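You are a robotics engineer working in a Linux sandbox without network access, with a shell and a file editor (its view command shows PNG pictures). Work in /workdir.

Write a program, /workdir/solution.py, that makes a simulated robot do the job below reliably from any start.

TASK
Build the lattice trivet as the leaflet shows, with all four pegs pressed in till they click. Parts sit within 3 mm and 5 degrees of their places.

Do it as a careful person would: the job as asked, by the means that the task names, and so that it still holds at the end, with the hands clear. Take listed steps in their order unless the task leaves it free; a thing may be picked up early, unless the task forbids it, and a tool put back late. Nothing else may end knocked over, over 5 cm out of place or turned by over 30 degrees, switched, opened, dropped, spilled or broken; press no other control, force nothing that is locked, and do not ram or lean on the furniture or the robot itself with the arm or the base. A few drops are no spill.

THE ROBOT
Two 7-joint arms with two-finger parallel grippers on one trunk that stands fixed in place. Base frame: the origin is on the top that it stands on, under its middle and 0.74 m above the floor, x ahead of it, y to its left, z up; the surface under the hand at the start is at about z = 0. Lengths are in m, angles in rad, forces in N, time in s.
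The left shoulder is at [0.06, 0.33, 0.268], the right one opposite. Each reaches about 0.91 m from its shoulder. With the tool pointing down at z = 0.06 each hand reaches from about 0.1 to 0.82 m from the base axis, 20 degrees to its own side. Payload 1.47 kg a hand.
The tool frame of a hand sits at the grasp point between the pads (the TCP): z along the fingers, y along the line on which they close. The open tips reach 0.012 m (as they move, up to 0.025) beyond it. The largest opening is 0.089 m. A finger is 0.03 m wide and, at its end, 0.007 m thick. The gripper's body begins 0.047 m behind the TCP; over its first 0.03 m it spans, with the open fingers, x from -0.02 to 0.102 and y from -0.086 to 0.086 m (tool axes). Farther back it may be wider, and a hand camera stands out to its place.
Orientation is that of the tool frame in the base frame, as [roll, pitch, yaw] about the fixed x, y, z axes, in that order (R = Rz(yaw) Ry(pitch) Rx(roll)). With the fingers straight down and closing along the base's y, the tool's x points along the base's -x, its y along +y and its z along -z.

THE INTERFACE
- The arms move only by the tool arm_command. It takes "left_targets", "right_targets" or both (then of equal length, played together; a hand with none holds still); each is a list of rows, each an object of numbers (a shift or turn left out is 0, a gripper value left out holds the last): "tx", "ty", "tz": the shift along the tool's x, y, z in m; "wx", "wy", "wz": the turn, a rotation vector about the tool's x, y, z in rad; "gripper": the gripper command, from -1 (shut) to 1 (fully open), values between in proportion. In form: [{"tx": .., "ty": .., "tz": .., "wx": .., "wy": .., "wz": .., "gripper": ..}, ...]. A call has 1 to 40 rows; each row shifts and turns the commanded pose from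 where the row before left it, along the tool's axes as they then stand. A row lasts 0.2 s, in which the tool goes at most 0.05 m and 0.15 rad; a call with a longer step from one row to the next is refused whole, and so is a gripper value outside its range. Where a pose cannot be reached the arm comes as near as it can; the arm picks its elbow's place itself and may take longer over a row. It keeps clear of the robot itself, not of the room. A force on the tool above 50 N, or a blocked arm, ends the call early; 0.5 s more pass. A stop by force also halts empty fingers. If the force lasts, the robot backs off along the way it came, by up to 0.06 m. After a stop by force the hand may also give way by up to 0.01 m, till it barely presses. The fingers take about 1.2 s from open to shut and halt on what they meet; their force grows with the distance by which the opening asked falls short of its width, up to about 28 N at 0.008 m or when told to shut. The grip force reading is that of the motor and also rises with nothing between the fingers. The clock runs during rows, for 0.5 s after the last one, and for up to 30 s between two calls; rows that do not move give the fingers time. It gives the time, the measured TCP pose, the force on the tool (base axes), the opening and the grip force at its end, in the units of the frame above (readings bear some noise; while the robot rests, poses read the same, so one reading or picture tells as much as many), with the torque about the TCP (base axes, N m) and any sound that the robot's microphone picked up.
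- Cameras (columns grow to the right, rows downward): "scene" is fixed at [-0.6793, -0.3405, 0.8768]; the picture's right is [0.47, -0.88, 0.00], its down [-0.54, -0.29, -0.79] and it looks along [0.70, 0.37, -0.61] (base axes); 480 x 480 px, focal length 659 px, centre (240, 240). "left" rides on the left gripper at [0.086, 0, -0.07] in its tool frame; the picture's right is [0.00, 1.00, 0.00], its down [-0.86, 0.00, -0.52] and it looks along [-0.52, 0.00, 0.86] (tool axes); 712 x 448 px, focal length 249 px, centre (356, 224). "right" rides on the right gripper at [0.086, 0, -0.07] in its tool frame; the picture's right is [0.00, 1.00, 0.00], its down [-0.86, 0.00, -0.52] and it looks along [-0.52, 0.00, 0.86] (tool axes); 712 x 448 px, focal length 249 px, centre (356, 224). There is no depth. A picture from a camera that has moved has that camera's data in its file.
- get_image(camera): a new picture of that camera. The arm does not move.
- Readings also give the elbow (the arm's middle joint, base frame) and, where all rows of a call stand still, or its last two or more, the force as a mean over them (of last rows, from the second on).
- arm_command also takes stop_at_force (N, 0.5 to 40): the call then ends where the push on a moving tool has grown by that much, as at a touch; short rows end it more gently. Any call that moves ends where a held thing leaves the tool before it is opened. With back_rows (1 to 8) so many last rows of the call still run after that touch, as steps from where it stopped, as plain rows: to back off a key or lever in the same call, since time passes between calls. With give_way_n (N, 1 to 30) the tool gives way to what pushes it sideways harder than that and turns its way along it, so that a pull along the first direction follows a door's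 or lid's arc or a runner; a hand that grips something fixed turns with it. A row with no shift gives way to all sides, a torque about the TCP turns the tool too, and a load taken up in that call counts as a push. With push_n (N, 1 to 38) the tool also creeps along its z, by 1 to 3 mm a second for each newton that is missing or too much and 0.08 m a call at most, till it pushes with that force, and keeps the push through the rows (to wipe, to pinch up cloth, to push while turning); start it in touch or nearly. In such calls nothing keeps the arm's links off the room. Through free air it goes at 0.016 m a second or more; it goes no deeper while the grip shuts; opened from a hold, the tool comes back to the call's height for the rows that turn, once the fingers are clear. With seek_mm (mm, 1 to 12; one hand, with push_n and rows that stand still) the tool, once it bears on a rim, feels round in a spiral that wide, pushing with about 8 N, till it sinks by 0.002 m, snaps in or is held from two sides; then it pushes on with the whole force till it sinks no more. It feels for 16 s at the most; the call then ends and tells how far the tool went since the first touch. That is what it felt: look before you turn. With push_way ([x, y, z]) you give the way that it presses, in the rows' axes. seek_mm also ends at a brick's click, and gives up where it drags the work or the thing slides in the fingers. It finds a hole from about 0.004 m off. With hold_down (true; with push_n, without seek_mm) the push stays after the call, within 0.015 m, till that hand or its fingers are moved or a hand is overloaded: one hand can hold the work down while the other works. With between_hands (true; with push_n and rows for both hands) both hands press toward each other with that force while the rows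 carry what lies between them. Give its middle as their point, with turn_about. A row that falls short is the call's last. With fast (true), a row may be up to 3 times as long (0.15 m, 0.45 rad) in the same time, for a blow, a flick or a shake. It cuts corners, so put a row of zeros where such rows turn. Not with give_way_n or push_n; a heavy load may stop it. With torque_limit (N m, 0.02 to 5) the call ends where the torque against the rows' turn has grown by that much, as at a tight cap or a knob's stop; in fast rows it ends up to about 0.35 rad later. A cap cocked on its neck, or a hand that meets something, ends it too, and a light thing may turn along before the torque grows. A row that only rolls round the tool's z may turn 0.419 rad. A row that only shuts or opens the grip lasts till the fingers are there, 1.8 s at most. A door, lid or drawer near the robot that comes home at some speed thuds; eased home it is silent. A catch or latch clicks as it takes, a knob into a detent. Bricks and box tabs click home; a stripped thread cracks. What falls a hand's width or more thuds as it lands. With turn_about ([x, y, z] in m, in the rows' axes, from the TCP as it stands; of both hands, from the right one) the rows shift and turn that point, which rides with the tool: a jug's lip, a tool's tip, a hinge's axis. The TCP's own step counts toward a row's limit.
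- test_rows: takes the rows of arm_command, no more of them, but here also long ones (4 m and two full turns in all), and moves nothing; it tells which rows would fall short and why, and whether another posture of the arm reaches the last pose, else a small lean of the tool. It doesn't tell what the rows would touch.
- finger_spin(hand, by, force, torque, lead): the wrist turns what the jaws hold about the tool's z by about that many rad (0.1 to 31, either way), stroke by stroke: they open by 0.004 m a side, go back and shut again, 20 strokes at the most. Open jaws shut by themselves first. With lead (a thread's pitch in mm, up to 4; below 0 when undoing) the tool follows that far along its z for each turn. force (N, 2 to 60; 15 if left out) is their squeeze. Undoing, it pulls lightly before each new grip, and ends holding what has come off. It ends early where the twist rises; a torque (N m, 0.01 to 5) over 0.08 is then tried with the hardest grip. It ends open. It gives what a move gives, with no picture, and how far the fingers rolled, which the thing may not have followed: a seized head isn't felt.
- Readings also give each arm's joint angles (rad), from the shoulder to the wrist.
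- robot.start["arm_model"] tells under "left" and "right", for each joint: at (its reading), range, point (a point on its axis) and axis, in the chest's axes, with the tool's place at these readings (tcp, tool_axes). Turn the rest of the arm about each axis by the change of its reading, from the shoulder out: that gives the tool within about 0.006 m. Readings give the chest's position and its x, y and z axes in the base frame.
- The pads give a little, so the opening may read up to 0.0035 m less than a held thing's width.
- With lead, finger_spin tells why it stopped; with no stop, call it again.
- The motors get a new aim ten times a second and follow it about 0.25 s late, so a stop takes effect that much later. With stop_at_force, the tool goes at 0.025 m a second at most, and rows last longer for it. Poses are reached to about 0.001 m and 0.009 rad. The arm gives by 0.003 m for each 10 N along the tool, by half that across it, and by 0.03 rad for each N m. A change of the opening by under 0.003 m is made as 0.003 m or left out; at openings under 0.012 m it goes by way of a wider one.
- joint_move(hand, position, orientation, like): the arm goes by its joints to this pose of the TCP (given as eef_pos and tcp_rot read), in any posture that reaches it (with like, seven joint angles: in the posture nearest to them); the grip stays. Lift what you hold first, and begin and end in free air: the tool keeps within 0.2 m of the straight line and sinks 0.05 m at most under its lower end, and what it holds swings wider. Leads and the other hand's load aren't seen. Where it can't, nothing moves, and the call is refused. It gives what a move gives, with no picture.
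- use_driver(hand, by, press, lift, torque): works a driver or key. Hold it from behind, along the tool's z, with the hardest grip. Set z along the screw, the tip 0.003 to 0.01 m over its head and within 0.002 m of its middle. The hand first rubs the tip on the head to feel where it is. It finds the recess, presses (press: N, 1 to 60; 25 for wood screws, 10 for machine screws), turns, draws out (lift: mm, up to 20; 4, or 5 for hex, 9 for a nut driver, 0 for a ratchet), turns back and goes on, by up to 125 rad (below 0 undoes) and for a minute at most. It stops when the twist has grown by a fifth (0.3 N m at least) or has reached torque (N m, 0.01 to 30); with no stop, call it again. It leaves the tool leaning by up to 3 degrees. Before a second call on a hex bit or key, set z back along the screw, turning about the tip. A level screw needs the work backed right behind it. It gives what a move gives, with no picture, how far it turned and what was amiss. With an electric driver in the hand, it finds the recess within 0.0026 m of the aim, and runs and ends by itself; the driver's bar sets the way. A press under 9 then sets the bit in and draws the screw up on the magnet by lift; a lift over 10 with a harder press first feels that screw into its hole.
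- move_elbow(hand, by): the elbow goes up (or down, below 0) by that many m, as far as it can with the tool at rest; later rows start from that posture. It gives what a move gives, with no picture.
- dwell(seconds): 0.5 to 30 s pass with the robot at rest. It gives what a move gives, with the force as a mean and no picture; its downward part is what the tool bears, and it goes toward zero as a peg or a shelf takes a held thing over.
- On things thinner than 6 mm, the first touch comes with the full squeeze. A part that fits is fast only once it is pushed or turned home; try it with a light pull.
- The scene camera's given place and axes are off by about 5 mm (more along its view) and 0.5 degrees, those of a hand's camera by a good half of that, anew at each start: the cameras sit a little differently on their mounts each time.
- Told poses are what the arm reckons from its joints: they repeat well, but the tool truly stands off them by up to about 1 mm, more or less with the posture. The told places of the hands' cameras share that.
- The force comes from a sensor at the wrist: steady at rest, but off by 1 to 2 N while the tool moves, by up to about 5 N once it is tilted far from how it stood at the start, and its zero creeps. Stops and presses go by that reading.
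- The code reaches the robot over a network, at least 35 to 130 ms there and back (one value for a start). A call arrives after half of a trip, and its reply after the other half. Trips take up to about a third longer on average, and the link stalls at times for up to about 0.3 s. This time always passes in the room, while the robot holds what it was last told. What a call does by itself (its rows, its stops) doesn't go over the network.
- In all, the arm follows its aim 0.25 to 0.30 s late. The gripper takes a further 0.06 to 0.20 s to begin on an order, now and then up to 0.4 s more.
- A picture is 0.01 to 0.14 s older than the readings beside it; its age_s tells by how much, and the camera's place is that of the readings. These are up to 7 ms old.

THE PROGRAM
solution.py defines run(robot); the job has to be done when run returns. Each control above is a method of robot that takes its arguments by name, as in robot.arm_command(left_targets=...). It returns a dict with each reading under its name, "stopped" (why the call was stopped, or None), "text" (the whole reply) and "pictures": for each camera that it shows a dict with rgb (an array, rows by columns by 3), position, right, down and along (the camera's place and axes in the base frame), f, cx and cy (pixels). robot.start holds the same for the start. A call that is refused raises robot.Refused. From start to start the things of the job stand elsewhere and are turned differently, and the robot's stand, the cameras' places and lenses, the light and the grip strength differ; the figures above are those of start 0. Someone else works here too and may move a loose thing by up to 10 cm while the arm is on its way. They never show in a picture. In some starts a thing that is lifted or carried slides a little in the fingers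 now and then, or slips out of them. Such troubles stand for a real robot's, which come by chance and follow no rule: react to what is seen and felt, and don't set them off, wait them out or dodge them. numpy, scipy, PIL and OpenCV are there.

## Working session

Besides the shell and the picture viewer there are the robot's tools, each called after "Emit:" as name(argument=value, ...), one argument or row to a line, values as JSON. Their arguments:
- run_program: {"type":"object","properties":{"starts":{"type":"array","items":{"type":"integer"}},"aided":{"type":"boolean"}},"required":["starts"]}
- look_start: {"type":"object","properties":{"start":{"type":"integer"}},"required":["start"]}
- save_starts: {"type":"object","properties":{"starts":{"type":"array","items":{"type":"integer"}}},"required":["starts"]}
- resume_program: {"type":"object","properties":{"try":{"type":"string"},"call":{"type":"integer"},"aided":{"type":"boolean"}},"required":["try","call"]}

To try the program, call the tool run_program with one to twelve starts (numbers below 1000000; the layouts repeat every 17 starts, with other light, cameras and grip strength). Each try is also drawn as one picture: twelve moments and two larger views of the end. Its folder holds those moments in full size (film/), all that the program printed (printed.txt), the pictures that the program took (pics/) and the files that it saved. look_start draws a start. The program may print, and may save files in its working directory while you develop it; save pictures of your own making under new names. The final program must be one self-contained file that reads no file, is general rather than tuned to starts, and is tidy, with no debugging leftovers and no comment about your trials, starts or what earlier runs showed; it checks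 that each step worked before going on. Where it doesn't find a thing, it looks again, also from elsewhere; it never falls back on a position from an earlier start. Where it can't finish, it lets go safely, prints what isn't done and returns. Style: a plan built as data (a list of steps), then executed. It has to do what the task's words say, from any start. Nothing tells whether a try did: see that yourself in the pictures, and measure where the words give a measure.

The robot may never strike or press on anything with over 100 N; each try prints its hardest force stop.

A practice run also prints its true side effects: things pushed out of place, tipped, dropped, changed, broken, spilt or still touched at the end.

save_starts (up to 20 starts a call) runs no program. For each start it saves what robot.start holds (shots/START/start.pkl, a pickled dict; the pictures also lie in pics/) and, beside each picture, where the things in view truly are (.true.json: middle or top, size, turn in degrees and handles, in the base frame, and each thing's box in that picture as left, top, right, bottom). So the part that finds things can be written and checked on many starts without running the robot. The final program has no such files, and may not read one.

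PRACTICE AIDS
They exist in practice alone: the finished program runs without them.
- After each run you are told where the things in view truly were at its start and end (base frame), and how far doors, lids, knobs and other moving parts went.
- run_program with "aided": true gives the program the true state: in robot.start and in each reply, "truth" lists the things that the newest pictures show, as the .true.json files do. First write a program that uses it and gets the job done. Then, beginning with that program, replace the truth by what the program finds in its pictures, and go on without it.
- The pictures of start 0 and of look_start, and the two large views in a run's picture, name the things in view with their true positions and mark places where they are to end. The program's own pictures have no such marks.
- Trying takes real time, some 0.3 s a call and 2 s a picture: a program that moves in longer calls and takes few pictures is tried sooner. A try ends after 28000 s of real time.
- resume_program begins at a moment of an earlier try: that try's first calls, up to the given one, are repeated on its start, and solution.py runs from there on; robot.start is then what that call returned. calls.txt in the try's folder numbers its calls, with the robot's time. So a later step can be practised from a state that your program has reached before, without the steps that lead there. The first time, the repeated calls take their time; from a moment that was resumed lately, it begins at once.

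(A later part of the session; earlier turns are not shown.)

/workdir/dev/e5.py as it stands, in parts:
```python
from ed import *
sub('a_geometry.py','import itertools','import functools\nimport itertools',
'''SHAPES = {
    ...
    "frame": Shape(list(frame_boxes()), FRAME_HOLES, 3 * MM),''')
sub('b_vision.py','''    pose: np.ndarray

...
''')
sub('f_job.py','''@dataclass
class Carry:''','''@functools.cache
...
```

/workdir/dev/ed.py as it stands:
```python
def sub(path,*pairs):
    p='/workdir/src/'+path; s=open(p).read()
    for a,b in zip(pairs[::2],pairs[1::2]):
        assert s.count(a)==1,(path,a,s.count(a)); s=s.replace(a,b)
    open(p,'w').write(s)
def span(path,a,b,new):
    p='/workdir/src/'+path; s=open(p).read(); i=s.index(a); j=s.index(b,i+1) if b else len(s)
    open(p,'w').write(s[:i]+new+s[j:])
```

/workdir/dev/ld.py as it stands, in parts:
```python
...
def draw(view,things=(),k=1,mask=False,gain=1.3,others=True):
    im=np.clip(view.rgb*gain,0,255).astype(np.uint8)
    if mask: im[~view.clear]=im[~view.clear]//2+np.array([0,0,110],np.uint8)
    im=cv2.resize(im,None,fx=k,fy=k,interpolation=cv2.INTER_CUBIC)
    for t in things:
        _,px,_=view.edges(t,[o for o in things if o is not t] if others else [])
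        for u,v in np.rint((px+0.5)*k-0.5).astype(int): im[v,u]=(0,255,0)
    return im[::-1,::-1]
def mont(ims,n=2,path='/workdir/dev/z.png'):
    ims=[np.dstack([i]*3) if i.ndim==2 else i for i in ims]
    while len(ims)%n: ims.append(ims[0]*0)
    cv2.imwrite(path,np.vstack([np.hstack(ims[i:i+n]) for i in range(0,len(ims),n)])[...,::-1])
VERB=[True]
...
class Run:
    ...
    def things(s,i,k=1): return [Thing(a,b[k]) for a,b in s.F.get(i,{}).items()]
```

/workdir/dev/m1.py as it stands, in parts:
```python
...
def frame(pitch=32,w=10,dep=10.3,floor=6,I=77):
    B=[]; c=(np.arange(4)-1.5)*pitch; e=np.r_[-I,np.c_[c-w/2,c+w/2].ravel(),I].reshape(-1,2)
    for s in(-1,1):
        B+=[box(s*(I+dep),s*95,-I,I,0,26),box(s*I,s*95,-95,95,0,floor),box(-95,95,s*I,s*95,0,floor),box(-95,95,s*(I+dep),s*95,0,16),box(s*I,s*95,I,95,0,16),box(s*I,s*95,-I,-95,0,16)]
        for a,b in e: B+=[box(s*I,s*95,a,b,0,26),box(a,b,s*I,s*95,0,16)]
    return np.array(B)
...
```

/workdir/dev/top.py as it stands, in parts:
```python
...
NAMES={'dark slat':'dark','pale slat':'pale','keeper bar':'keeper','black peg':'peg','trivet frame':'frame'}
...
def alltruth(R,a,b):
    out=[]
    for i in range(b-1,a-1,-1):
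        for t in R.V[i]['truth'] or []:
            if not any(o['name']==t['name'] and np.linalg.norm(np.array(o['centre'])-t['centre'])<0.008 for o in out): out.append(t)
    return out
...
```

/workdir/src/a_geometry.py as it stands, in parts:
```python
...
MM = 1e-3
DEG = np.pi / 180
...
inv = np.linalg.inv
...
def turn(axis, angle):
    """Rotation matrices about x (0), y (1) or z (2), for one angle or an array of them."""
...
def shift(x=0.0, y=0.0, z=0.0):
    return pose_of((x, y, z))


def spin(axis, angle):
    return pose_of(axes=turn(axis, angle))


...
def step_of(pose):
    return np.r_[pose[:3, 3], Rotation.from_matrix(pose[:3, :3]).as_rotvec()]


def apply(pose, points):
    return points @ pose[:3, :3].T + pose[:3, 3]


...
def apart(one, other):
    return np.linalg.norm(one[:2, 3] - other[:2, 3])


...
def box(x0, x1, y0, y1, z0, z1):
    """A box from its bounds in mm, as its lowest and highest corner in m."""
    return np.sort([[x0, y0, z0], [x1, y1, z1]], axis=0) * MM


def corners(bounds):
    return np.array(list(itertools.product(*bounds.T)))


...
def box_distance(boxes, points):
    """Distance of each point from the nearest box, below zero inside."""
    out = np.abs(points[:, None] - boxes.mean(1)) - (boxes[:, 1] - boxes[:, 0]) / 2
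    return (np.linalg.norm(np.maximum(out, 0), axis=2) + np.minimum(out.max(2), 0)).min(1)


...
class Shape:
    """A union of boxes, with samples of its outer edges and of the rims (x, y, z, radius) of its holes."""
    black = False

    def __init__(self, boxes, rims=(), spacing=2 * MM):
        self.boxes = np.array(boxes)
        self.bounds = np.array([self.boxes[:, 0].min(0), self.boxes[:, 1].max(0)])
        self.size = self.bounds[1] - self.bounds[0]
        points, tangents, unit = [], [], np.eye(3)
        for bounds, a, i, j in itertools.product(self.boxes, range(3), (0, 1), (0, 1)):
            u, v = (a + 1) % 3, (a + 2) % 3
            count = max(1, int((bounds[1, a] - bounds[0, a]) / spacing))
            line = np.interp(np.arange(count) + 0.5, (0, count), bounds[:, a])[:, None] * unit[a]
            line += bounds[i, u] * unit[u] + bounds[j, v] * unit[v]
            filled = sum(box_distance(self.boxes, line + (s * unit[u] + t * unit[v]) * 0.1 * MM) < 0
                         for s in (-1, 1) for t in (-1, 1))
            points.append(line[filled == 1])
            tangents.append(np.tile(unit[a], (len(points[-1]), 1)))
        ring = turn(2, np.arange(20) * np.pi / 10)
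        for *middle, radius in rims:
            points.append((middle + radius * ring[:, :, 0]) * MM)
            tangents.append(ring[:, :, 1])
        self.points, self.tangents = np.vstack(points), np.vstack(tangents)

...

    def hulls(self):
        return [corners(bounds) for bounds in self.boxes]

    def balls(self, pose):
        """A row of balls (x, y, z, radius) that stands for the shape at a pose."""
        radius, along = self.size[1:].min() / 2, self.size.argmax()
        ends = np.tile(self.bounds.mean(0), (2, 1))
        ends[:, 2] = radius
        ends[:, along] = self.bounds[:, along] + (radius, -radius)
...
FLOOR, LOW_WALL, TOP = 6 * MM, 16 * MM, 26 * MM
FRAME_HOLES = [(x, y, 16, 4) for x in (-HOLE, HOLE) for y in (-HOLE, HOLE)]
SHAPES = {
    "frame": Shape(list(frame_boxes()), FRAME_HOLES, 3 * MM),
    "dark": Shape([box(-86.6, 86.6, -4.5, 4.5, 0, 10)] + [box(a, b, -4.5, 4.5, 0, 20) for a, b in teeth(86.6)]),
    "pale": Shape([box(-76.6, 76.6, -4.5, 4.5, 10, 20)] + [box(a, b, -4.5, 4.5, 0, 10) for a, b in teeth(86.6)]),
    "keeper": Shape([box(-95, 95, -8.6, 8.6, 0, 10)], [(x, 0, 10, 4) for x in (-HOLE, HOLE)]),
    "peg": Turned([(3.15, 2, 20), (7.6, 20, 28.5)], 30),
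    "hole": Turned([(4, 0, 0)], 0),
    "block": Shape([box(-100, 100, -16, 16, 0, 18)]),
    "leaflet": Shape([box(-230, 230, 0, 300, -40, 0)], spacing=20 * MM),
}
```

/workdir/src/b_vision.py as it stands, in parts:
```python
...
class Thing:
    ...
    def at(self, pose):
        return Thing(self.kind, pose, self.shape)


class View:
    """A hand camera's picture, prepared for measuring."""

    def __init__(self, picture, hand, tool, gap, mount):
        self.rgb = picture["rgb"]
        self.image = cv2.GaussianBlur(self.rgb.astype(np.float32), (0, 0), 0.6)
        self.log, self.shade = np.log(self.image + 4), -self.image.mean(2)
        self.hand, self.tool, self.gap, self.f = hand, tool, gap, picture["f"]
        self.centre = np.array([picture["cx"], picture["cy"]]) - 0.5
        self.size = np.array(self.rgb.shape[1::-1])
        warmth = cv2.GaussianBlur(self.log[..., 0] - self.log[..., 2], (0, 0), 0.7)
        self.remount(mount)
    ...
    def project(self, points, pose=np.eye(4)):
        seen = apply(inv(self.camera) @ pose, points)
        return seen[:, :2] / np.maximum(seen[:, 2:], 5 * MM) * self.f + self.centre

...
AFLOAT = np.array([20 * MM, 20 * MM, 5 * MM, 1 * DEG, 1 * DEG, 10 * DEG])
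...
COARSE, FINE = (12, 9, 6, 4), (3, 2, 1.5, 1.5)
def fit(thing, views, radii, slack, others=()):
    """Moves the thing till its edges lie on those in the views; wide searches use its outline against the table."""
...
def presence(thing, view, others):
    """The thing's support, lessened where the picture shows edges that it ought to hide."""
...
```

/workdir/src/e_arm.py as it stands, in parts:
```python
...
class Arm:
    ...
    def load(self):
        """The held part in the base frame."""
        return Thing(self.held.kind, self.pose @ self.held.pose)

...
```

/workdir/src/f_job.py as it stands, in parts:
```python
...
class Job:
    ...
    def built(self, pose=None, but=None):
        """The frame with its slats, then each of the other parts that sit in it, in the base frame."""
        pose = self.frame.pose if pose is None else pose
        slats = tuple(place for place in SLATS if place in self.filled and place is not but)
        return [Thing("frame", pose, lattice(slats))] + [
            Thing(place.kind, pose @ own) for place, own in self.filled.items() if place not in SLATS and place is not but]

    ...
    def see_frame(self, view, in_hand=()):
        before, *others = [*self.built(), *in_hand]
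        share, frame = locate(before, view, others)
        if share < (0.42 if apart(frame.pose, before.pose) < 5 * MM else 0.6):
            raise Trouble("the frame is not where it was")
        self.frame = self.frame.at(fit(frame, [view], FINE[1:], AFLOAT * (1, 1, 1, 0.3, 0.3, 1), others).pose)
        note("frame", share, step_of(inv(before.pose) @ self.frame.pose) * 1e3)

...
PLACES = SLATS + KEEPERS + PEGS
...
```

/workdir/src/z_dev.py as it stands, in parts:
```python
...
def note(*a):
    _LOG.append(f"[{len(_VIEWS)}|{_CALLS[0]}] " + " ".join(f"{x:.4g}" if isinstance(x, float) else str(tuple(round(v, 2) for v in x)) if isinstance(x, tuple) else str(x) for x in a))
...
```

```bash
cd /workdir/dev; cat > e6.py <<'E'
from ed import *
sub('f_job.py','if share < (0.42 if apart(frame.pose, before.pose) < 5 * MM else 0.6):','if share < 0.57:')
sub('a_geometry.py','''    black = False

    def __init__(self, boxes, rims=(), spacing=2 * MM):
        self.boxes = np.array(boxes)
''','''    black = False

    def __init__(self, boxes, rims=(), spacing=2 * MM, roll=0):
        self.boxes, self.roll = np.array(boxes), roll
''','''    def hulls(self):
        return [corners(bounds) for bounds in self.boxes]
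''','''    def hulls(self):
        return [corners(bounds) for bounds in self.boxes]

    def rolled(self, roll):
        """The shape as it lies after so many quarter turns about its length."""
        move = shift(z=self.size[2 - roll % 2] / 2) @ spin(0, roll * np.pi / 2) @ shift(z=-self.size[2] / 2)
        return Shape([np.sort(apply(move, bounds), axis=0) for bounds in self.boxes], roll=roll) if roll else self
''','''    "block": Shape([box(-100, 100, -16, 16, 0, 18)]),''','''    "block": Shape([box(-100, 100, -16, 16, 0, 18)], [(x, 0, 18, 4) for x in BLOCK_HOLES]),''',
'FRAME_HOLES = [','BLOCK_HOLES = (-75, -25, 25, 75)\nFRAME_HOLES = [',
'''spacing=20 * MM),
}
''','''spacing=20 * MM),
}
ROLLED = {kind: [SHAPES[kind].rolled(roll) for roll in range(count)] for kind, count in (("dark", 4), ("pale", 4), ("keeper", 2))}
''','''        self.size = self.bounds[1] - self.bounds[0]

    def hulls(self):
        ring''','''        self.size = self.bounds[1] - self.bounds[0]
        self.points, self.tangents = self.edges(np.array([1.0, 0, 0.5]))

    def hulls(self):
        ring''')
sub('b_vision.py','''        return Thing(self.kind, pose, self.shape)
''','''        return Thing(self.kind, pose, self.shape)

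    def rolled(self, quarters):
        """The same bar, described with another of its long faces as its underside."""
        shape = ROLLED[self.kind][(self.shape.roll + quarters) % len(ROLLED[self.kind])]
        move = shift(z=self.shape.size[2] / 2) @ spin(0, -quarters * np.pi / 2) @ shift(z=-shape.size[2] / 2)
        return Thing(self.kind, self.pose @ move, shape)

    def righted(self):
        """The same part, described so that its y axis lies as level as can be and, for a bar, its z axis points up."""
        if self.shape.black:
            return self.at(self.pose @ spin(2, np.arctan2(self.pose[2, 1], self.pose[2, 0])))
        return max(map(self.rolled, range(4)), key=lambda bar: bar.pose[2, 2])
''')
open('/workdir/src/c_strays.py','w').write('''

# ---------------------------------------------------------------- finding a part that has fallen

SECTORS = 12
TUMBLED = np.array([3 * MM, 3 * MM, 3 * MM, 6 * DEG, 6 * DEG, 6 * DEG])


def sector(x, y):
    return np.rint(np.arctan2(y, x) * SECTORS / np.pi).astype(int) % SECTORS


def fresh_edges(view, known):
    """For each direction of an edge's normal: how near each pixel lies to an edge that no known thing explains."""
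    smooth = cv2.GaussianBlur(view.image, (0, 0), 0.8)
    dx, dy = (cv2.Sobel(smooth, cv2.CV_32F, *order) for order in ((1, 0), (0, 1)))
    channel = (dx ** 2 + dy ** 2).argmax(2)[..., None]
    dx, dy = (np.take_along_axis(slope, channel, 2)[..., 0] for slope in (dx, dy))
    edges, facing = cv2.Canny(dx.astype(np.int16), dy.astype(np.int16), 12, 24, L2gradient=True) > 0, sector(dx, dy)
    explained = np.zeros((SECTORS, *edges.shape), np.uint8)
    for thing in known:
        _, pixels, normals = view.edges(thing, [other for other in known if other is not thing])
        for along, k in itertools.product((-2, 0, 2), (-1, 0, 1)):
            u, v = np.rint(pixels + along * normals[:, ::-1] * (-1, 1)).astype(int).T
            explained[(sector(*normals.T) + k) % SECTORS, v, u] = 1
    for k in range(SECTORS):
        edges &= (facing != k) | (cv2.dilate(explained[k], np.ones((3, 3))) == 0)
    distances = [cv2.distanceTransform((~edges | ((facing - k + 1) % SECTORS > 2)).astype(np.uint8), cv2.DIST_L2, 3)
                 for k in range(SECTORS)]
    return view.clear / (1 + (np.array(distances) / 2) ** 2)


def pixels_at(view, poses, points):
    """Where some points of a thing appear for each of many poses."""
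    placed = points @ poses[:, :3, :3].transpose(0, 2, 1) + poses[:, None, :3, 3]
    return view.project(placed.reshape(-1, 3)).reshape(len(poses), -1, 2)


def scatter(shape, spot, reach, count, rng):
    """Random poses in which a part may have come to rest round a spot, flat on the table or on other things."""
    propped = rng.random(count) < 0.85
    if shape.black:
        axes = turn(1, (77 + propped * rng.uniform(-77, 50, count)) * DEG)
    else:
        axes = turn(1, propped * rng.uniform(-13, 13, count) * DEG * rng.integers(2, size=count))
        axes = axes @ turn(0, rng.integers(4, size=count) * np.pi / 2)
    poses = np.tile(np.eye(4), (count, 1, 1))
    poses[:, :3, :3] = turn(2, rng.uniform(0, 2 * np.pi, count)) @ axes
    poses[:, :2, 3] = spot + rng.uniform(-reach, reach, (count, 2))
    lowest = (axes[:, 2] @ np.vstack(shape.hulls())[::3].T).min(1)
    poses[:, 2, 3] = propped * rng.uniform(-8 * MM, 28 * MM, count).clip(min=0) - lowest
    return poses


def jostle(shape, poses, size, rng):
    """The poses with random small changes; for a bar, now and then shifted by a notch or turned over."""
    count, middle = len(poses), shift(z=shape.size[2] * (0.8 if shape.black else 0.5))
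    spread = (1, 1, 1, 150, 150, 0) if shape.black else (3, 1, 1, 80, 12, 12)
    steps = rng.normal(size=(count, 6)) * (rng.random((count, 6)) < 0.5) * size * spread
    if not shape.black:
        steps[:, 0] += rng.choice((-32 * MM, 0, 32 * MM), count, p=(0.05, 0.9, 0.05))
    moves = np.tile(np.eye(4), (count, 1, 1))
    moves[:, :3, 3], moves[:, :3, :3] = steps[:, :3], Rotation.from_rotvec(steps[:, 3:]).as_matrix()
    if not shape.black:
        moves[:, :3, :3] @= turn(0, np.pi * (rng.random(count) < 0.1))
    return poses @ middle @ moves @ inv(middle)


def find_stray(kind, views, known, spot, reach=0.17):
    """Searches pictures from several sides for a part in any pose round a spot; gives it, or None."""
    shape, rng = SHAPES[kind], np.random.default_rng(0)
    core = np.linspace(*((0, 0, 22), (0, 0, 28)) if shape.black else ((-80, 0, 0), (80, 0, 0)), 6) * MM
    core[:, 2] += 0 if shape.black else {"dark": 7, "pale": 13, "keeper": 5}[kind] * MM
    chosen = np.linspace(0, len(shape.points) - 1, 70).astype(int)
    points, tangents = shape.points[chosen], shape.tangents[chosen]
    layers = []
    for view in views:
        seen = [fit(thing, [view], FINE, AFLOAT / 5, [other for other in known if other is not thing]) for thing in known]
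        dark = np.clip(2.5 - 3 * view.shade / np.median(view.shade[view.clear]), 0, 1)
        colour = dark * (1 - view.wood) if shape.black else view.wood
        layers.append((view, seen, np.where(view.clear, colour, 0.6).astype(np.float32), fresh_edges(view, seen)))

    def lookup(view, poses, spots):
        pixels = pixels_at(view, poses, spots)
        return pixels, np.rint(pixels).clip(0, view.size - 1).astype(int).transpose(2, 0, 1)

    def colour_match(poses):
        return np.mean([colour[tuple(lookup(view, poses, core)[1][::-1])].mean(1) for view, _, colour, _ in layers], axis=0)

    def match(poses):
        total = colour_match(poses) * len(views) / 3
        for view, _, _, edges in layers:
            pixels, (u, v) = lookup(view, poses, points)
            along = pixels_at(view, poses, points + tangents * MM) - pixels
            total += edges[sector(-along[..., 1], along[..., 0]), v, u].mean(1)
        return total

    poses, scores = np.zeros((0, 4, 4)), np.zeros(0)
    for _ in range(40):
        batch = scatter(shape, spot, reach, 50000, rng)
        batch = batch[np.argsort(-colour_match(batch))[:2000]]
        poses, scores = np.concatenate([poses, batch]), np.r_[scores, match(batch)]
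    best = np.argsort(-scores)[:400]
    poses, scores = poses[best], scores[best]
    for size in np.geomspace(2.5 * MM, 0.4 * MM, 120):
        trials = jostle(shape, poses, size, rng)
        gains = match(trials) - scores
        poses[gains > 0], scores = trials[gains > 0], scores + gains.clip(min=0)

    checks, tested = [], []
    for score, pose in sorted(zip(scores, poses), key=lambda pair: -pair[0]):
        outline = apply(pose, core[[0, -1]])
        if len(tested) < 12 and all(min(np.abs(outline - one).max(), np.abs(outline[::-1] - one).max()) > 3 * MM for one in tested):
            tested.append(outline)
            part = fit(Thing(kind, pose).righted(), views, FINE, TUMBLED, known).righted()
            shares = sorted(presence(fit(part, [view], FINE[1:], TUMBLED / 5, seen), view, seen) for view, seen, _, _ in layers)
            inside = apply(part.pose, part.shape.points)
            sunk = -min([inside[:, 2].min()] + [box_distance(thing.shape.boxes, apply(inv(thing.pose), inside)).min() for thing in known])
            checks.append((np.mean(shares[-2:]) - 60 * max(0, sunk - 1.5 * MM), part))
            note("   stray", score, shares, sunk * 1e3, part.shape.roll, step_of(part.pose) * (1e3, 1e3, 1e3, 57, 57, 57))
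    merit, part = max(checks, key=lambda check: check[0])
    return part if merit > 0.5 else None
''')
E
python e6.py; cat > x2.py <<'E'
from top import *
VERB[0]=True
def case(run,state,ids,kind,spot=None):
    R=Run(run); S=pickle.load(open(f'/workdir/runs/{run}/states.pkl','rb'))[state]
    job=Job.__new__(Job); job.frame=Thing(*S['frame']); job.filled={p:S['filled'][p.name] for p in PLACES if p.name in S['filled']}; job.loose=[Thing(*t) for t in S['loose']]
    views=[R.view(i) for i in ids]; t0=time.time()
    known=job.built()+[t for t in job.loose if apart(t.pose,job.frame.pose)<0.3]
    part=find_stray(kind,views,known,job.frame.pose[:2,3]); print('time',time.time()-t0)
    if part:
        c=apply(part.pose,part.shape.bounds.mean(0)); t=min([t for t in alltruth(R,ids[0],ids[-1]+1) if NAMES.get(t['name'])==kind],key=lambda t:np.linalg.norm(c-t['centre']))
        print('ERR',(c-t['centre'])*1e3,t['yaw'],t.get('tilt'),part.shape.roll)
    out=[]
    for v in views[:2]:
        c=v.project(np.array([[0,0,0]]),(part or job.frame).pose)[0]; im=draw(v,[part] if part else [],gain=1.3); H,W=im.shape[:2]; x,y=W-int(c[0]),H-int(c[1])
        out.append(np.pad(im,((300,300),(300,300),(0,0)))[y+150:y+450,x+120:x+480])
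    return out
if __name__=='__main__':
    C=[('027_start14','recover1',(48,49,50),'dark'),('027_start7','recover2',(82,83,84),'keeper'),('028_start3','recover1',(101,102,103),'peg'),('028_start5','recover1',(101,102,103),'peg')]
    mont(sum([case(*C[int(a)]) for a in sys.argv[1]],[]),4)
E
python x2.py 0123 2>&1 | cut -c1-170 | sed 's/np.float64//g; s/\([0-9]\.[0-9][0-9]\)[0-9]*/\1/g' | awk '/stray/{n++; if(n>5)next} /time/{n=0} 1'
```

```text
   stray 2.94 [(0.68), (0.72), (0.77)] 0.86 1 [ 356.38  124.31   14.84  
   stray 2.93 [(0.68), (0.71), (0.77)] 0.86 1 [ 356.38  124.31   14.84 
   stray 2.92 [(0.68), (0.72), (0.77)] 0.85 1 [ 356.38  124.31   14.85 
   stray 2.92 [(0.68), (0.72), (0.77)] 0.86 1 [ 356.38  124.31   14.85 
   stray 2.90 [(0.68), (0.72), (0.77)] 0.87 3 [356.37 124.32  14.85   3
time 11.49
ERR [ 0.74 -0.17 -0.69] 37.0 90 1
   stray 2.95 [(0.66), (0.66), (0.79)] -0.70 0 [263.12 195.45  26.6    
   stray 2.95 [(0.66), (0.67), (0.79)] -0.69 0 [263.11 195.45  26.58   
   stray 2.92 [(0.75), (0.81), (0.86)] 2.61 0 [261.79 196.95  25.04   9
   stray 2.92 [(0.73), (0.73), (0.82)] 2.51 0 [261.92 196.79  26.     8
   stray 2.92 [(0.28), (0.84), (1.0)] 5.19 0 [261.44 198.55  19.85  13.6   -0.22  44.
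time 11.37
ERR [-0.23  0.92 -0.03] -134.0 0 0
   stray 2.78 [(0.44), (0.76), (0.78)] 2.69 0 [365.11 225.94  -3.63   1.53 -61.69   
   stray 2.78 [(0.44), (0.77), (0.79)] 2.17 0 [364.7  225.84  -3.17   2.89 -59.76   5
   stray 2.75 [(0.52), (0.66), (0.88)] 11.79 0 [352.41 238.72 -13.37  18.
   stray 2.70 [(0.36), (0.76), (0.8)] 1.52 0 [364.59 225.35  -2.52   2.94 -59.76   5.08]
   stray 2.70 [(0.44), (0.76), (0.78)] 3.10 0 [365.26 226.25  -4.07   1.91 -61.06   
time 10.97
ERR [-0.79 -0.36 -0.05] 68.0 90 0
   stray 2.40 [(0.97), (1.0), (1.0)] -3.67 0 [208.08 292.56   4.39 107.83  -5.65 136.93]
   stray 2.35 [(0.60), (0.69), (0.96)] 0.50 0 [ 237.93  281.52   27.66  -65.97 -133.
   stray 2.29 [(0.55), (0.59), (1.0)] -0.28 0 [ 243.59  281.37   26.67  -45.1  -131.
   stray 2.28 [(0.35), (0.59), (0.81)] -4.32 0 [ 239.77  287.89   33.73  
   stray 2.27 [(0.98), (1.0), (1.0)] -3.58 0 [208.06 292.38   4.88 109.45  -5.32 136.13]
time 9.69
ERR [-0.41 -0.97  1.9 ] -147.0 76 0
```

View /workdir/dev/z.png

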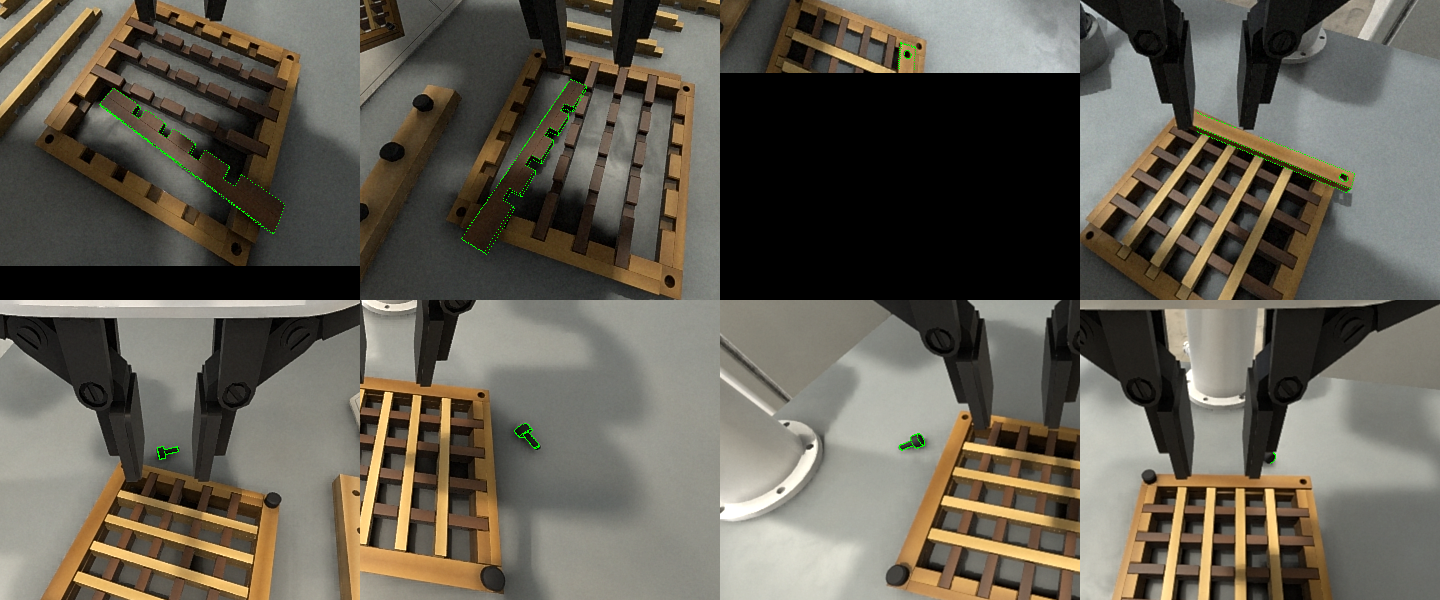

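```bash
cd /workdir && wc -l src/*.py && cat build.sh && cat src/a_geometry.py
```

```text
  236 src/a_geometry.py
  213 src/b_vision.py
  170 src/c_finding.py
  122 src/c_strays.py
  156 src/d_kinematics.py
  161 src/e_arm.py
  765 src/f_job.py
   69 src/z_dev.py
 1892 total
cd /workdir && cat src/[a-z]_*.py > solution.py && python -c "import ast;ast.parse(open('solution.py').read())"
"""Builds the lattice trivet: dark slats, pale slats, keeper bars, then four pegs pressed home."""
import contextlib
import functools
import itertools
from dataclasses import dataclass

import cv2
import numpy as np
from scipy.optimize import least_squares
from scipy.spatial.transform import Rotation

MM = 1e-3
DEG = np.pi / 180
HANDS = ("left", "right")
inv = np.linalg.inv


# ---------------------------------------------------------------- poses (4 x 4 matrices)

def pose_of(place=(0, 0, 0), axes=np.eye(3)):
    pose = np.eye(4)
    pose[:3, :3], pose[:3, 3] = axes, place
    return pose


def turn(axis, angle):
    """Rotation matrices about x (0), y (1) or z (2), for one angle or an array of them."""
    angle = np.asarray(angle, float)
    i, j = (axis + 1) % 3, (axis + 2) % 3
    axes = np.zeros(angle.shape + (3, 3))
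    axes[..., axis, axis] = 1
    axes[..., i, i] = axes[..., j, j] = np.cos(angle)
    axes[..., j, i], axes[..., i, j] = np.sin(angle), -np.sin(angle)
    return axes


def shift(x=0.0, y=0.0, z=0.0):
    return pose_of((x, y, z))


def spin(axis, angle):
    return pose_of(axes=turn(axis, angle))


def flat(x, y, z, yaw):
    return pose_of((x, y, z), turn(2, yaw))


def twist(step):
    return pose_of(step[:3], Rotation.from_rotvec(step[3:]).as_matrix())


def step_of(pose):
    return np.r_[pose[:3, 3], Rotation.from_matrix(pose[:3, :3]).as_rotvec()]


def apply(pose, points):
    return points @ pose[:3, :3].T + pose[:3, 3]


def wrap(angle):
    return (angle + np.pi) % (2 * np.pi) - np.pi


def yaw_of(pose):
    return np.arctan2(pose[1, 0], pose[0, 0])


def at_height(pose, z):
    return shift(z=z - pose[2, 3]) @ pose


def upright(pose):
    """The pose with its z axis set plumb."""
    return flat(*pose[:3, 3], yaw_of(pose)) @ (np.eye(4) if pose[2, 2] > 0 else spin(0, np.pi))


def apart(one, other):
    return np.linalg.norm(one[:2, 3] - other[:2, 3])


DOWN = pose_of(axes=np.diag([-1.0, 1.0, -1.0]))


def tool_pose(x, y, z, yaw, tilt=0.0):
    """Fingers down, the hand camera facing yaw; a tilt makes it look more steeply down."""
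    return flat(x, y, z, yaw) @ spin(1, tilt) @ DOWN


# ---------------------------------------------------------------- shapes

def box(x0, x1, y0, y1, z0, z1):
    """A box from its bounds in mm, as its lowest and highest corner in m."""
    return np.sort([[x0, y0, z0], [x1, y1, z1]], axis=0) * MM


def corners(bounds):
    return np.array(list(itertools.product(*bounds.T)))


def grid_in(bounds, spacing):
    ticks = [np.linspace(a, b, int(np.ceil((b - a) / spacing)) + 1) for a, b in bounds.T]
    return np.array(list(itertools.product(*ticks)))


def box_distance(boxes, points):
    """Distance of each point from the nearest box, below zero inside."""
    out = np.abs(points[:, None] - boxes.mean(1)) - (boxes[:, 1] - boxes[:, 0]) / 2
    return (np.linalg.norm(np.maximum(out, 0), axis=2) + np.minimum(out.max(2), 0)).min(1)


def behind(boxes, eye, points):
    """Which points the boxes hide from the eye."""
    ray = points - eye
    ray = np.where(np.abs(ray) < 1e-9, 1e-9, ray)[:, None]
    one, two = (boxes[:, 0] + 0.1 * MM - eye) / ray, (boxes[:, 1] - 0.1 * MM - eye) / ray
    enter, leave = np.minimum(one, two).max(2), np.maximum(one, two).min(2)
    return ((enter < leave) & (enter < 1) & (leave > 0)).any(1)


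class Shape:
    """A union of boxes, with samples of its outer edges and of the rims (x, y, z, radius) of its holes."""
    black = False

    def __init__(self, boxes, rims=(), spacing=2 * MM, roll=0):
        self.boxes, self.roll = np.array(boxes), roll
        self.bounds = np.array([self.boxes[:, 0].min(0), self.boxes[:, 1].max(0)])
        self.size = self.bounds[1] - self.bounds[0]
        points, tangents, unit = [], [], np.eye(3)
        for bounds, a, i, j in itertools.product(self.boxes, range(3), (0, 1), (0, 1)):
            u, v = (a + 1) % 3, (a + 2) % 3
            count = max(1, int((bounds[1, a] - bounds[0, a]) / spacing))
            line = np.interp(np.arange(count) + 0.5, (0, count), bounds[:, a])[:, None] * unit[a]
            line += bounds[i, u] * unit[u] + bounds[j, v] * unit[v]
            filled = sum(box_distance(self.boxes, line + (s * unit[u] + t * unit[v]) * 0.1 * MM) < 0
                         for s in (-1, 1) for t in (-1, 1))
            points.append(line[filled == 1])
            tangents.append(np.tile(unit[a], (len(points[-1]), 1)))
        ring = turn(2, np.arange(20) * np.pi / 10)
        for *middle, radius in rims:
            points.append((middle + radius * ring[:, :, 0]) * MM)
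            tangents.append(ring[:, :, 1])
        self.points, self.tangents = np.vstack(points), np.vstack(tangents)

    def edges(self, eye):
        seen = ~behind(self.boxes, eye, self.points)
        return self.points[seen], self.tangents[seen]

    def hulls(self):
        return [corners(bounds) for bounds in self.boxes]

    def rolled(self, roll):
        """The shape as it lies after so many quarter turns about its length."""
        move = shift(z=self.size[2 - roll % 2] / 2) @ spin(0, roll * np.pi / 2) @ shift(z=-self.size[2] / 2)
        return Shape([np.sort(apply(move, bounds), axis=0) for bounds in self.boxes], roll=roll) if roll else self

    def balls(self, pose):
        """A row of balls (x, y, z, radius) that stands for the shape at a pose."""
        radius, along = self.size[1:].min() / 2, self.size.argmax()
        ends = np.tile(self.bounds.mean(0), (2, 1))
        ends[:, 2] = radius
        ends[:, along] = self.bounds[:, along] + (radius, -radius)
        return np.c_[apply(pose, np.linspace(*ends, 6)), [radius] * 6]


class Turned(Shape):
    """A black thing whose outline is a stack of cylinders (radius, bottom, top in mm) about the z axis."""
    black = True

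    def __init__(self, drums, height):
        super().__init__([box(-0.7 * r, 0.7 * r, -0.7 * r, 0.7 * r, low, high) for r, low, high in drums])
        self.drums = np.array(drums) * MM
        widest = max(drums)[0]
        self.bounds = box(-widest, widest, -widest, widest, 0, height)
        self.size = self.bounds[1] - self.bounds[0]
        self.points, self.tangents = self.edges(np.array([1.0, 0, 0.5]))

    def hulls(self):
        ring = turn(2, np.arange(24) * np.pi / 12)[:, :, 0]
        return [np.vstack([r * ring + (0, 0, z) for z in (low, high)]) for r, low, high in self.drums]

    def edges(self, eye):
        facing = np.arctan2(eye[1], eye[0])
        points, tangents = [], []
        for r, low, high in self.drums:
            ring = turn(2, facing + np.arange(32) * np.pi / 16)
            for z in (low, high):
                points.append(r * ring[:, :, 0] + (0, 0, z))
                tangents.append(ring[:, :, 1])
            for side in np.array([-1, 1]) * np.arccos(min(1.0, r / np.hypot(*eye[:2]))):
                heights = np.arange(low + 0.5 * MM, high, MM)[:, None]
                points.append(r * turn(2, facing + side)[:, 0] + heights * (0, 0, 1))
                tangents.append(np.tile([0.0, 0, 1], (len(heights), 1)))
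        points, tangents = np.vstack(points), np.vstack(tangents)
        ray = (eye - points) / np.linalg.norm(eye - points, axis=1, keepdims=True)
        way = points[:, None] + np.geomspace(0.5 * MM, 30 * MM, 20)[:, None] * ray[:, None]
        seen = np.ones(len(points), bool)
        for r, low, high in self.drums - (0.03 * MM, 0, 0):
            seen &= ~((np.hypot(way[..., 0], way[..., 1]) < r) & (way[..., 2] > low) & (way[..., 2] < high)).any(1)
        return points[seen], tangents[seen]


def teeth(half_length):
    """The spans (mm) that the four notches leave along a slat or a wall."""
    return np.r_[-half_length, (LANES[:, None] + (-4.9, 4.9)).ravel(), half_length].reshape(-1, 2)


def frame_boxes():
    for s in (-1, 1):
        yield from (box(77 * s, 95 * s, -95, 95, 0, 6), box(-95, 95, 77 * s, 95 * s, 0, 6),
                    box(87 * s, 95 * s, -77, 77, 0, 26), box(-95, 95, 87 * s, 95 * s, 0, 16))
        for a, b in teeth(77):
            yield from (box(77 * s, 95 * s, a, b, 0, 26), box(a, b, 77 * s, 95 * s, 0, 16))
        for t in (-1, 1):
            yield box(77 * s, 95 * s, 77 * t, 95 * t, 0, 16)


# The kit, in mm. Each shape's origin is the middle of its underside, its x runs along it.
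# The frame's high walls stand at its x ends.
LANES = np.array([-48, -16, 16, 48])
HOLE = 86
LEAN = 63 * DEG
FLOOR, LOW_WALL, TOP = 6 * MM, 16 * MM, 26 * MM
BLOCK_HOLES = (-75, -25, 25, 75)
FRAME_HOLES = [(x, y, 16, 4) for x in (-HOLE, HOLE) for y in (-HOLE, HOLE)]
SHAPES = {
    "frame": Shape(list(frame_boxes()), FRAME_HOLES, 3 * MM),
    "dark": Shape([box(-86.6, 86.6, -4.5, 4.5, 0, 10)] + [box(a, b, -4.5, 4.5, 0, 20) for a, b in teeth(86.6)]),
    "pale": Shape([box(-76.6, 76.6, -4.5, 4.5, 10, 20)] + [box(a, b, -4.5, 4.5, 0, 10) for a, b in teeth(86.6)]),
    "keeper": Shape([box(-95, 95, -8.6, 8.6, 0, 10)], [(x, 0, 10, 4) for x in (-HOLE, HOLE)]),
    "peg": Turned([(3.15, 2, 20), (7.6, 20, 28.5)], 30),
    "hole": Turned([(4, 0, 0)], 0),
    "block": Shape([box(-100, 100, -16, 16, 0, 18)], [(x, 0, 18, 4) for x in BLOCK_HOLES]),
    "leaflet": Shape([box(-230, 230, 0, 300, -40, 0)], spacing=20 * MM),
}
ROLLED = {kind: [SHAPES[kind].rolled(roll) for roll in range(count)] for kind, count in (("dark", 4), ("pale", 4), ("keeper", 2))}
```

```bash
cd /workdir && cat src/b_vision.py
```

```text
# ---------------------------------------------------------------- pictures

def tip_reach(gap):
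    """How far the fingertips stand beyond the TCP at an opening."""
    return np.interp(gap, np.array([0, 13, 22, 31, 44, 89]) * MM, np.array([24.1, 25.2, 25.1, 24.8, 23.6, 12.2]) * MM)


def finger_boxes(gap):
    """Generous boxes round the fingers, in the tool's frame."""
    half, tip = gap / 2 / MM, tip_reach(gap) / MM
    return np.array([box(-wide, wide, s * (half + inner), s * (half + outer), top, low)
                     for s in (-1, 1) for wide, inner, outer, top, low in
                     ((16, -1, 10, -50, tip + 1.5), (17, 2, 22, -50, tip - 30), (18, 5, 45, -50, tip - 55))])


BASES = {"left": np.array([0.06, 0.33]), "right": np.array([0.06, -0.33])}
STAND = np.array([box(-50, 50, -25, 25, 0, 45), box(-25, 25, -50, 50, 0, 45), box(-40, 40, -40, 40, 0, 65),
                  box(-30, 30, -30, 30, 0, 110), box(-90, 80, -24, 24, 88, 115), box(-90, 30, -36, 36, 88, 115),
                  box(-60, 20, -22, 22, 110, 300), box(-130, -10, -22, 22, 300, 700)])
COLUMNS = np.array([box(15, 105, y - 45, y + 45, 0, 270) for y in (-330, 330)])


@dataclass(eq=False)
class Thing:
    kind: str
    pose: np.ndarray
    shape: Shape = None

    def __post_init__(self):
        self.shape = self.shape or SHAPES[self.kind]

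    def at(self, pose):
        return Thing(self.kind, pose, self.shape)

    def rolled(self, quarters):
        """The same bar, described with another of its long faces as its underside."""
        shape = ROLLED[self.kind][(self.shape.roll + quarters) % len(ROLLED[self.kind])]
        move = shift(z=self.shape.size[2] / 2) @ spin(0, -quarters * np.pi / 2) @ shift(z=-shape.size[2] / 2)
        return Thing(self.kind, self.pose @ move, shape)

    def righted(self):
        """The same part, described so that its y axis lies as level as can be and, for a bar, its z axis points up."""
        if self.shape.black:
            return self.at(self.pose @ spin(2, np.arctan2(self.pose[2, 1], self.pose[2, 0])))
        return max(map(self.rolled, range(4)), key=lambda bar: bar.pose[2, 2])


class View:
    """A hand camera's picture, prepared for measuring."""

    def __init__(self, picture, hand, tool, gap, mount):
        self.rgb = picture["rgb"]
        self.image = cv2.GaussianBlur(self.rgb.astype(np.float32), (0, 0), 0.6)
        self.log, self.shade = np.log(self.image + 4), -self.image.mean(2)
        self.hand, self.tool, self.gap, self.f = hand, tool, gap, picture["f"]
        self.centre = np.array([picture["cx"], picture["cy"]]) - 0.5
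        self.size = np.array(self.rgb.shape[1::-1])
        warmth = cv2.GaussianBlur(self.log[..., 0] - self.log[..., 2], (0, 0), 0.7)
        self.remount(mount)
        calm = np.where(self.clear, cv2.blur(warmth, (7, 7)), 9).astype(np.float32)
        table = cv2.blur(cv2.morphologyEx(calm, cv2.MORPH_OPEN, np.ones((91, 91))).clip(max=1), (31, 31))
        self.wood = np.clip((warmth - table - 0.12) / 0.16, 0, 1)

    def remount(self, mount):
        """Sets the camera's pose in the tool's frame, and masks the gripper."""
        self.camera = self.tool @ mount
        self.clear = ~self.paint([corners(b) for b in finger_boxes(self.gap)], self.tool)
        self.clear[-32:] = False

    def project(self, points, pose=np.eye(4)):
        seen = apply(inv(self.camera) @ pose, points)
        return seen[:, :2] / np.maximum(seen[:, 2:], 5 * MM) * self.f + self.centre

    def paint(self, hulls, pose):
        mask = np.zeros(self.size[::-1], np.uint8)
        for hull in hulls:
            outline = cv2.convexHull((self.project(hull, pose).clip(-3e4, 3e4) * 16).astype(np.int32))
            cv2.fillConvexPoly(mask, outline, 1, shift=4)
        return mask > 0

    def in_sight(self, pixels):
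        u, v = np.rint(pixels).clip(0, self.size - 1).astype(int).T
        return ((pixels > 3) & (pixels < self.size - 4)).all(1) & self.clear[v, u]

    def hidden(self, points, things):
        """Which points (base frame) the robot's stand or the given things hide."""
        eye = self.camera[:3, 3]
        covered = behind(np.vstack([STAND, COLUMNS]), eye, points)
        for thing in things:
            back = inv(thing.pose)
            near = behind(thing.shape.bounds[None], apply(back, eye), apply(back, points))
            covered[near] |= behind(thing.shape.boxes, apply(back, eye), apply(back, points[near]))
        return covered

    def edges(self, thing, others):
        """The thing's visible edge samples: their points, pixels and normals in the picture."""
        points, tangents = thing.shape.edges(apply(inv(thing.pose), self.camera[:3, 3]))
        pixels = self.project(points, thing.pose)
        seen = self.in_sight(pixels) & ~self.hidden(apply(thing.pose, points), others)
        points, pixels = points[seen], pixels[seen]
        along = self.project(points + tangents[seen] * 0.1 * MM, thing.pose) - pixels
        return points, pixels, along[:, ::-1] * (-1, 1) / (np.linalg.norm(along, axis=1, keepdims=True) + 1e-9)

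    def outline(self, thing, others):
        """The edge samples on the thing's silhouette, with their normals pointing out."""
        points, pixels, normals = self.edges(thing, others)
        mask = self.paint(thing.shape.hulls(), thing.pose).astype(np.float32)
        side = sample(mask, pixels - 2 * normals) - sample(mask, pixels + 2 * normals)
        rim = np.abs(side) > 0.7
        return points[rim], pixels[rim], normals[rim] * np.sign(side[rim])[:, None]

    def marks(self, thing, others, wide=False):
        """The edge samples by which to find a thing, the layer that shows them, and the least step that counts."""
        if thing.shape.black:
            return *self.outline(thing, others), self.shade, 5
        return (*self.outline(thing, others), self.wood, 0.12) if wide else (*self.edges(thing, others), self.image, 4)


def sample(image, pixels):
    if pixels.size == 0:
        return np.zeros(pixels.shape[:-1] + image.shape[2:])
    grid = pixels.reshape(len(pixels), -1, 2).astype(np.float32)
    values = cv2.remap(image, grid[..., 0], grid[..., 1], cv2.INTER_LINEAR, borderMode=cv2.BORDER_REPLICATE)
    return values.reshape(pixels.shape[:-1] + image.shape[2:])


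def find_edges(image, pixels, normals, radius):
    """Offset and strength of the edge across each pixel: any edge in a colour image, a fall in a plain one."""
    steps = np.arange(-radius - 1, radius + 1.01, 0.5)
    line = pixels[:, None] + steps[:, None] * normals[:, None]
    aside = (normals[:, ::-1] * (-1, 1))[:, None]
    values = sum(sample(image, line + k * aside) for k in (-1, 0, 1)) / 3
    fall = values[:, :-2] - values[:, 2:]
    strength = np.linalg.norm(fall, axis=2) if fall.ndim == 3 else fall
    steps = steps[1:-1]
    best = (strength * np.exp(-0.5 * (steps / radius) ** 2)).argmax(1).clip(1, len(steps) - 2)
    before, peak, after = (strength[np.arange(len(best)), best + k] for k in (-1, 0, 1))
    fine = np.clip(0.5 * (before - after) / np.minimum(before - 2 * peak + after, -1e-6), -1, 1)
    return steps[best] + 0.5 * fine, peak


# How far a pose may be off before a fit: x, y, z, roll, pitch, yaw in the thing's own axes.
ON_TABLE = np.array([20 * MM, 20 * MM, 1 * MM, 0.2 * DEG, 0.2 * DEG, 10 * DEG])
AFLOAT = np.array([20 * MM, 20 * MM, 5 * MM, 1 * DEG, 1 * DEG, 10 * DEG])
UPRIGHT = np.array([3 * MM, 3 * MM, 0.05 * MM, 0.05 * DEG, 0.05 * DEG, 0.05 * DEG])
COARSE, FINE = (12, 9, 6, 4), (3, 2, 1.5, 1.5)


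def fit(thing, views, radii, slack, others=()):
    """Moves the thing till its edges lie on those in the views; wide searches use its outline against the table."""
    step = np.zeros(6)
    for radius in radii:
        now, matches = thing.at(thing.pose @ twist(step)), []
        for view in views:
            points, pixels, normals, layer, least = view.marks(now, others, radius > FINE[0])
            offsets, strength = find_edges(layer, pixels, normals, radius)
            good = strength > least
            matches.append((view, points[good], (pixels + offsets[:, None] * normals)[good], normals[good]))

        def misses(x):
            pose = thing.pose @ twist(x)
            return np.concatenate([((v.project(p, pose) - q) * n).sum(1) for v, p, q, n in matches])

        scale = radius / 4
        for _ in range(4):
            miss = misses(step)
            slope = np.column_stack([(misses(step + d) - miss) / 1e-6 for d in np.eye(6) * 1e-6])
            weight = 0.2 / (scale ** 2 + miss ** 2)
            step = step - np.linalg.solve(slope.T * weight @ slope + np.diag(slack ** -2.0),
                                          slope.T * weight @ miss + step / slack ** 2)
    return thing.at(thing.pose @ twist(step))


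def borne_out(pixels, normals, layer, least):
    offsets, strength = find_edges(layer, pixels, normals, 2)
    return (np.abs(offsets) < 0.7) & (strength > least)


def support(thing, view, others=()):
    """The share of the thing's visible edges that the picture bears out, and how many there are."""
    hits = borne_out(*view.marks(thing, others)[1:])
    return hits.sum() / max(len(hits), 1), len(hits)


def presence(thing, view, others):
    """The thing's support, lessened where the picture shows edges that it ought to hide."""
    shown = []
    for other in others:
        points, pixels, normals = view.edges(other, [rest for rest in others if rest is not other])
        covered = view.hidden(apply(other.pose, points), [thing])
        shown += list(borne_out(pixels[covered], normals[covered], view.image, 4))
    return support(thing, view, others)[0] - 0.5 * sum(shown) / max(len(shown), 1)


def scan(thing, view, poses, others=()):
    """The thing at that one of many nearby poses where its edges match the picture best."""
    points, _, normals, layer, least = view.marks(thing, others)
    scores = []
    for batch in np.array_split(poses, 1 + len(poses) // 2000):
        pixels = view.project((points @ batch[:, :3, :3].transpose(0, 2, 1) + batch[:, None, :3, 3]).reshape(-1, 3))
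        seen = view.in_sight(pixels).reshape(len(batch), -1)
        pixels = pixels.reshape(len(batch), -1, 2)
        fall = sample(layer, pixels - normals) - sample(layer, pixels + normals)
        scores.append((np.tanh((np.linalg.norm(fall, axis=2) if fall.ndim == 3 else fall) / (5 * least)) * seen).sum(1))
    return thing.at(poses[np.concatenate(scores).argmax()])


def nearby(pose, reach, spacing=MM):
    """Level shifts of a pose."""
    ticks = np.arange(-reach, reach + spacing / 2, spacing)
    return np.array([shift(x, y) for x in ticks for y in ticks]) @ pose
```

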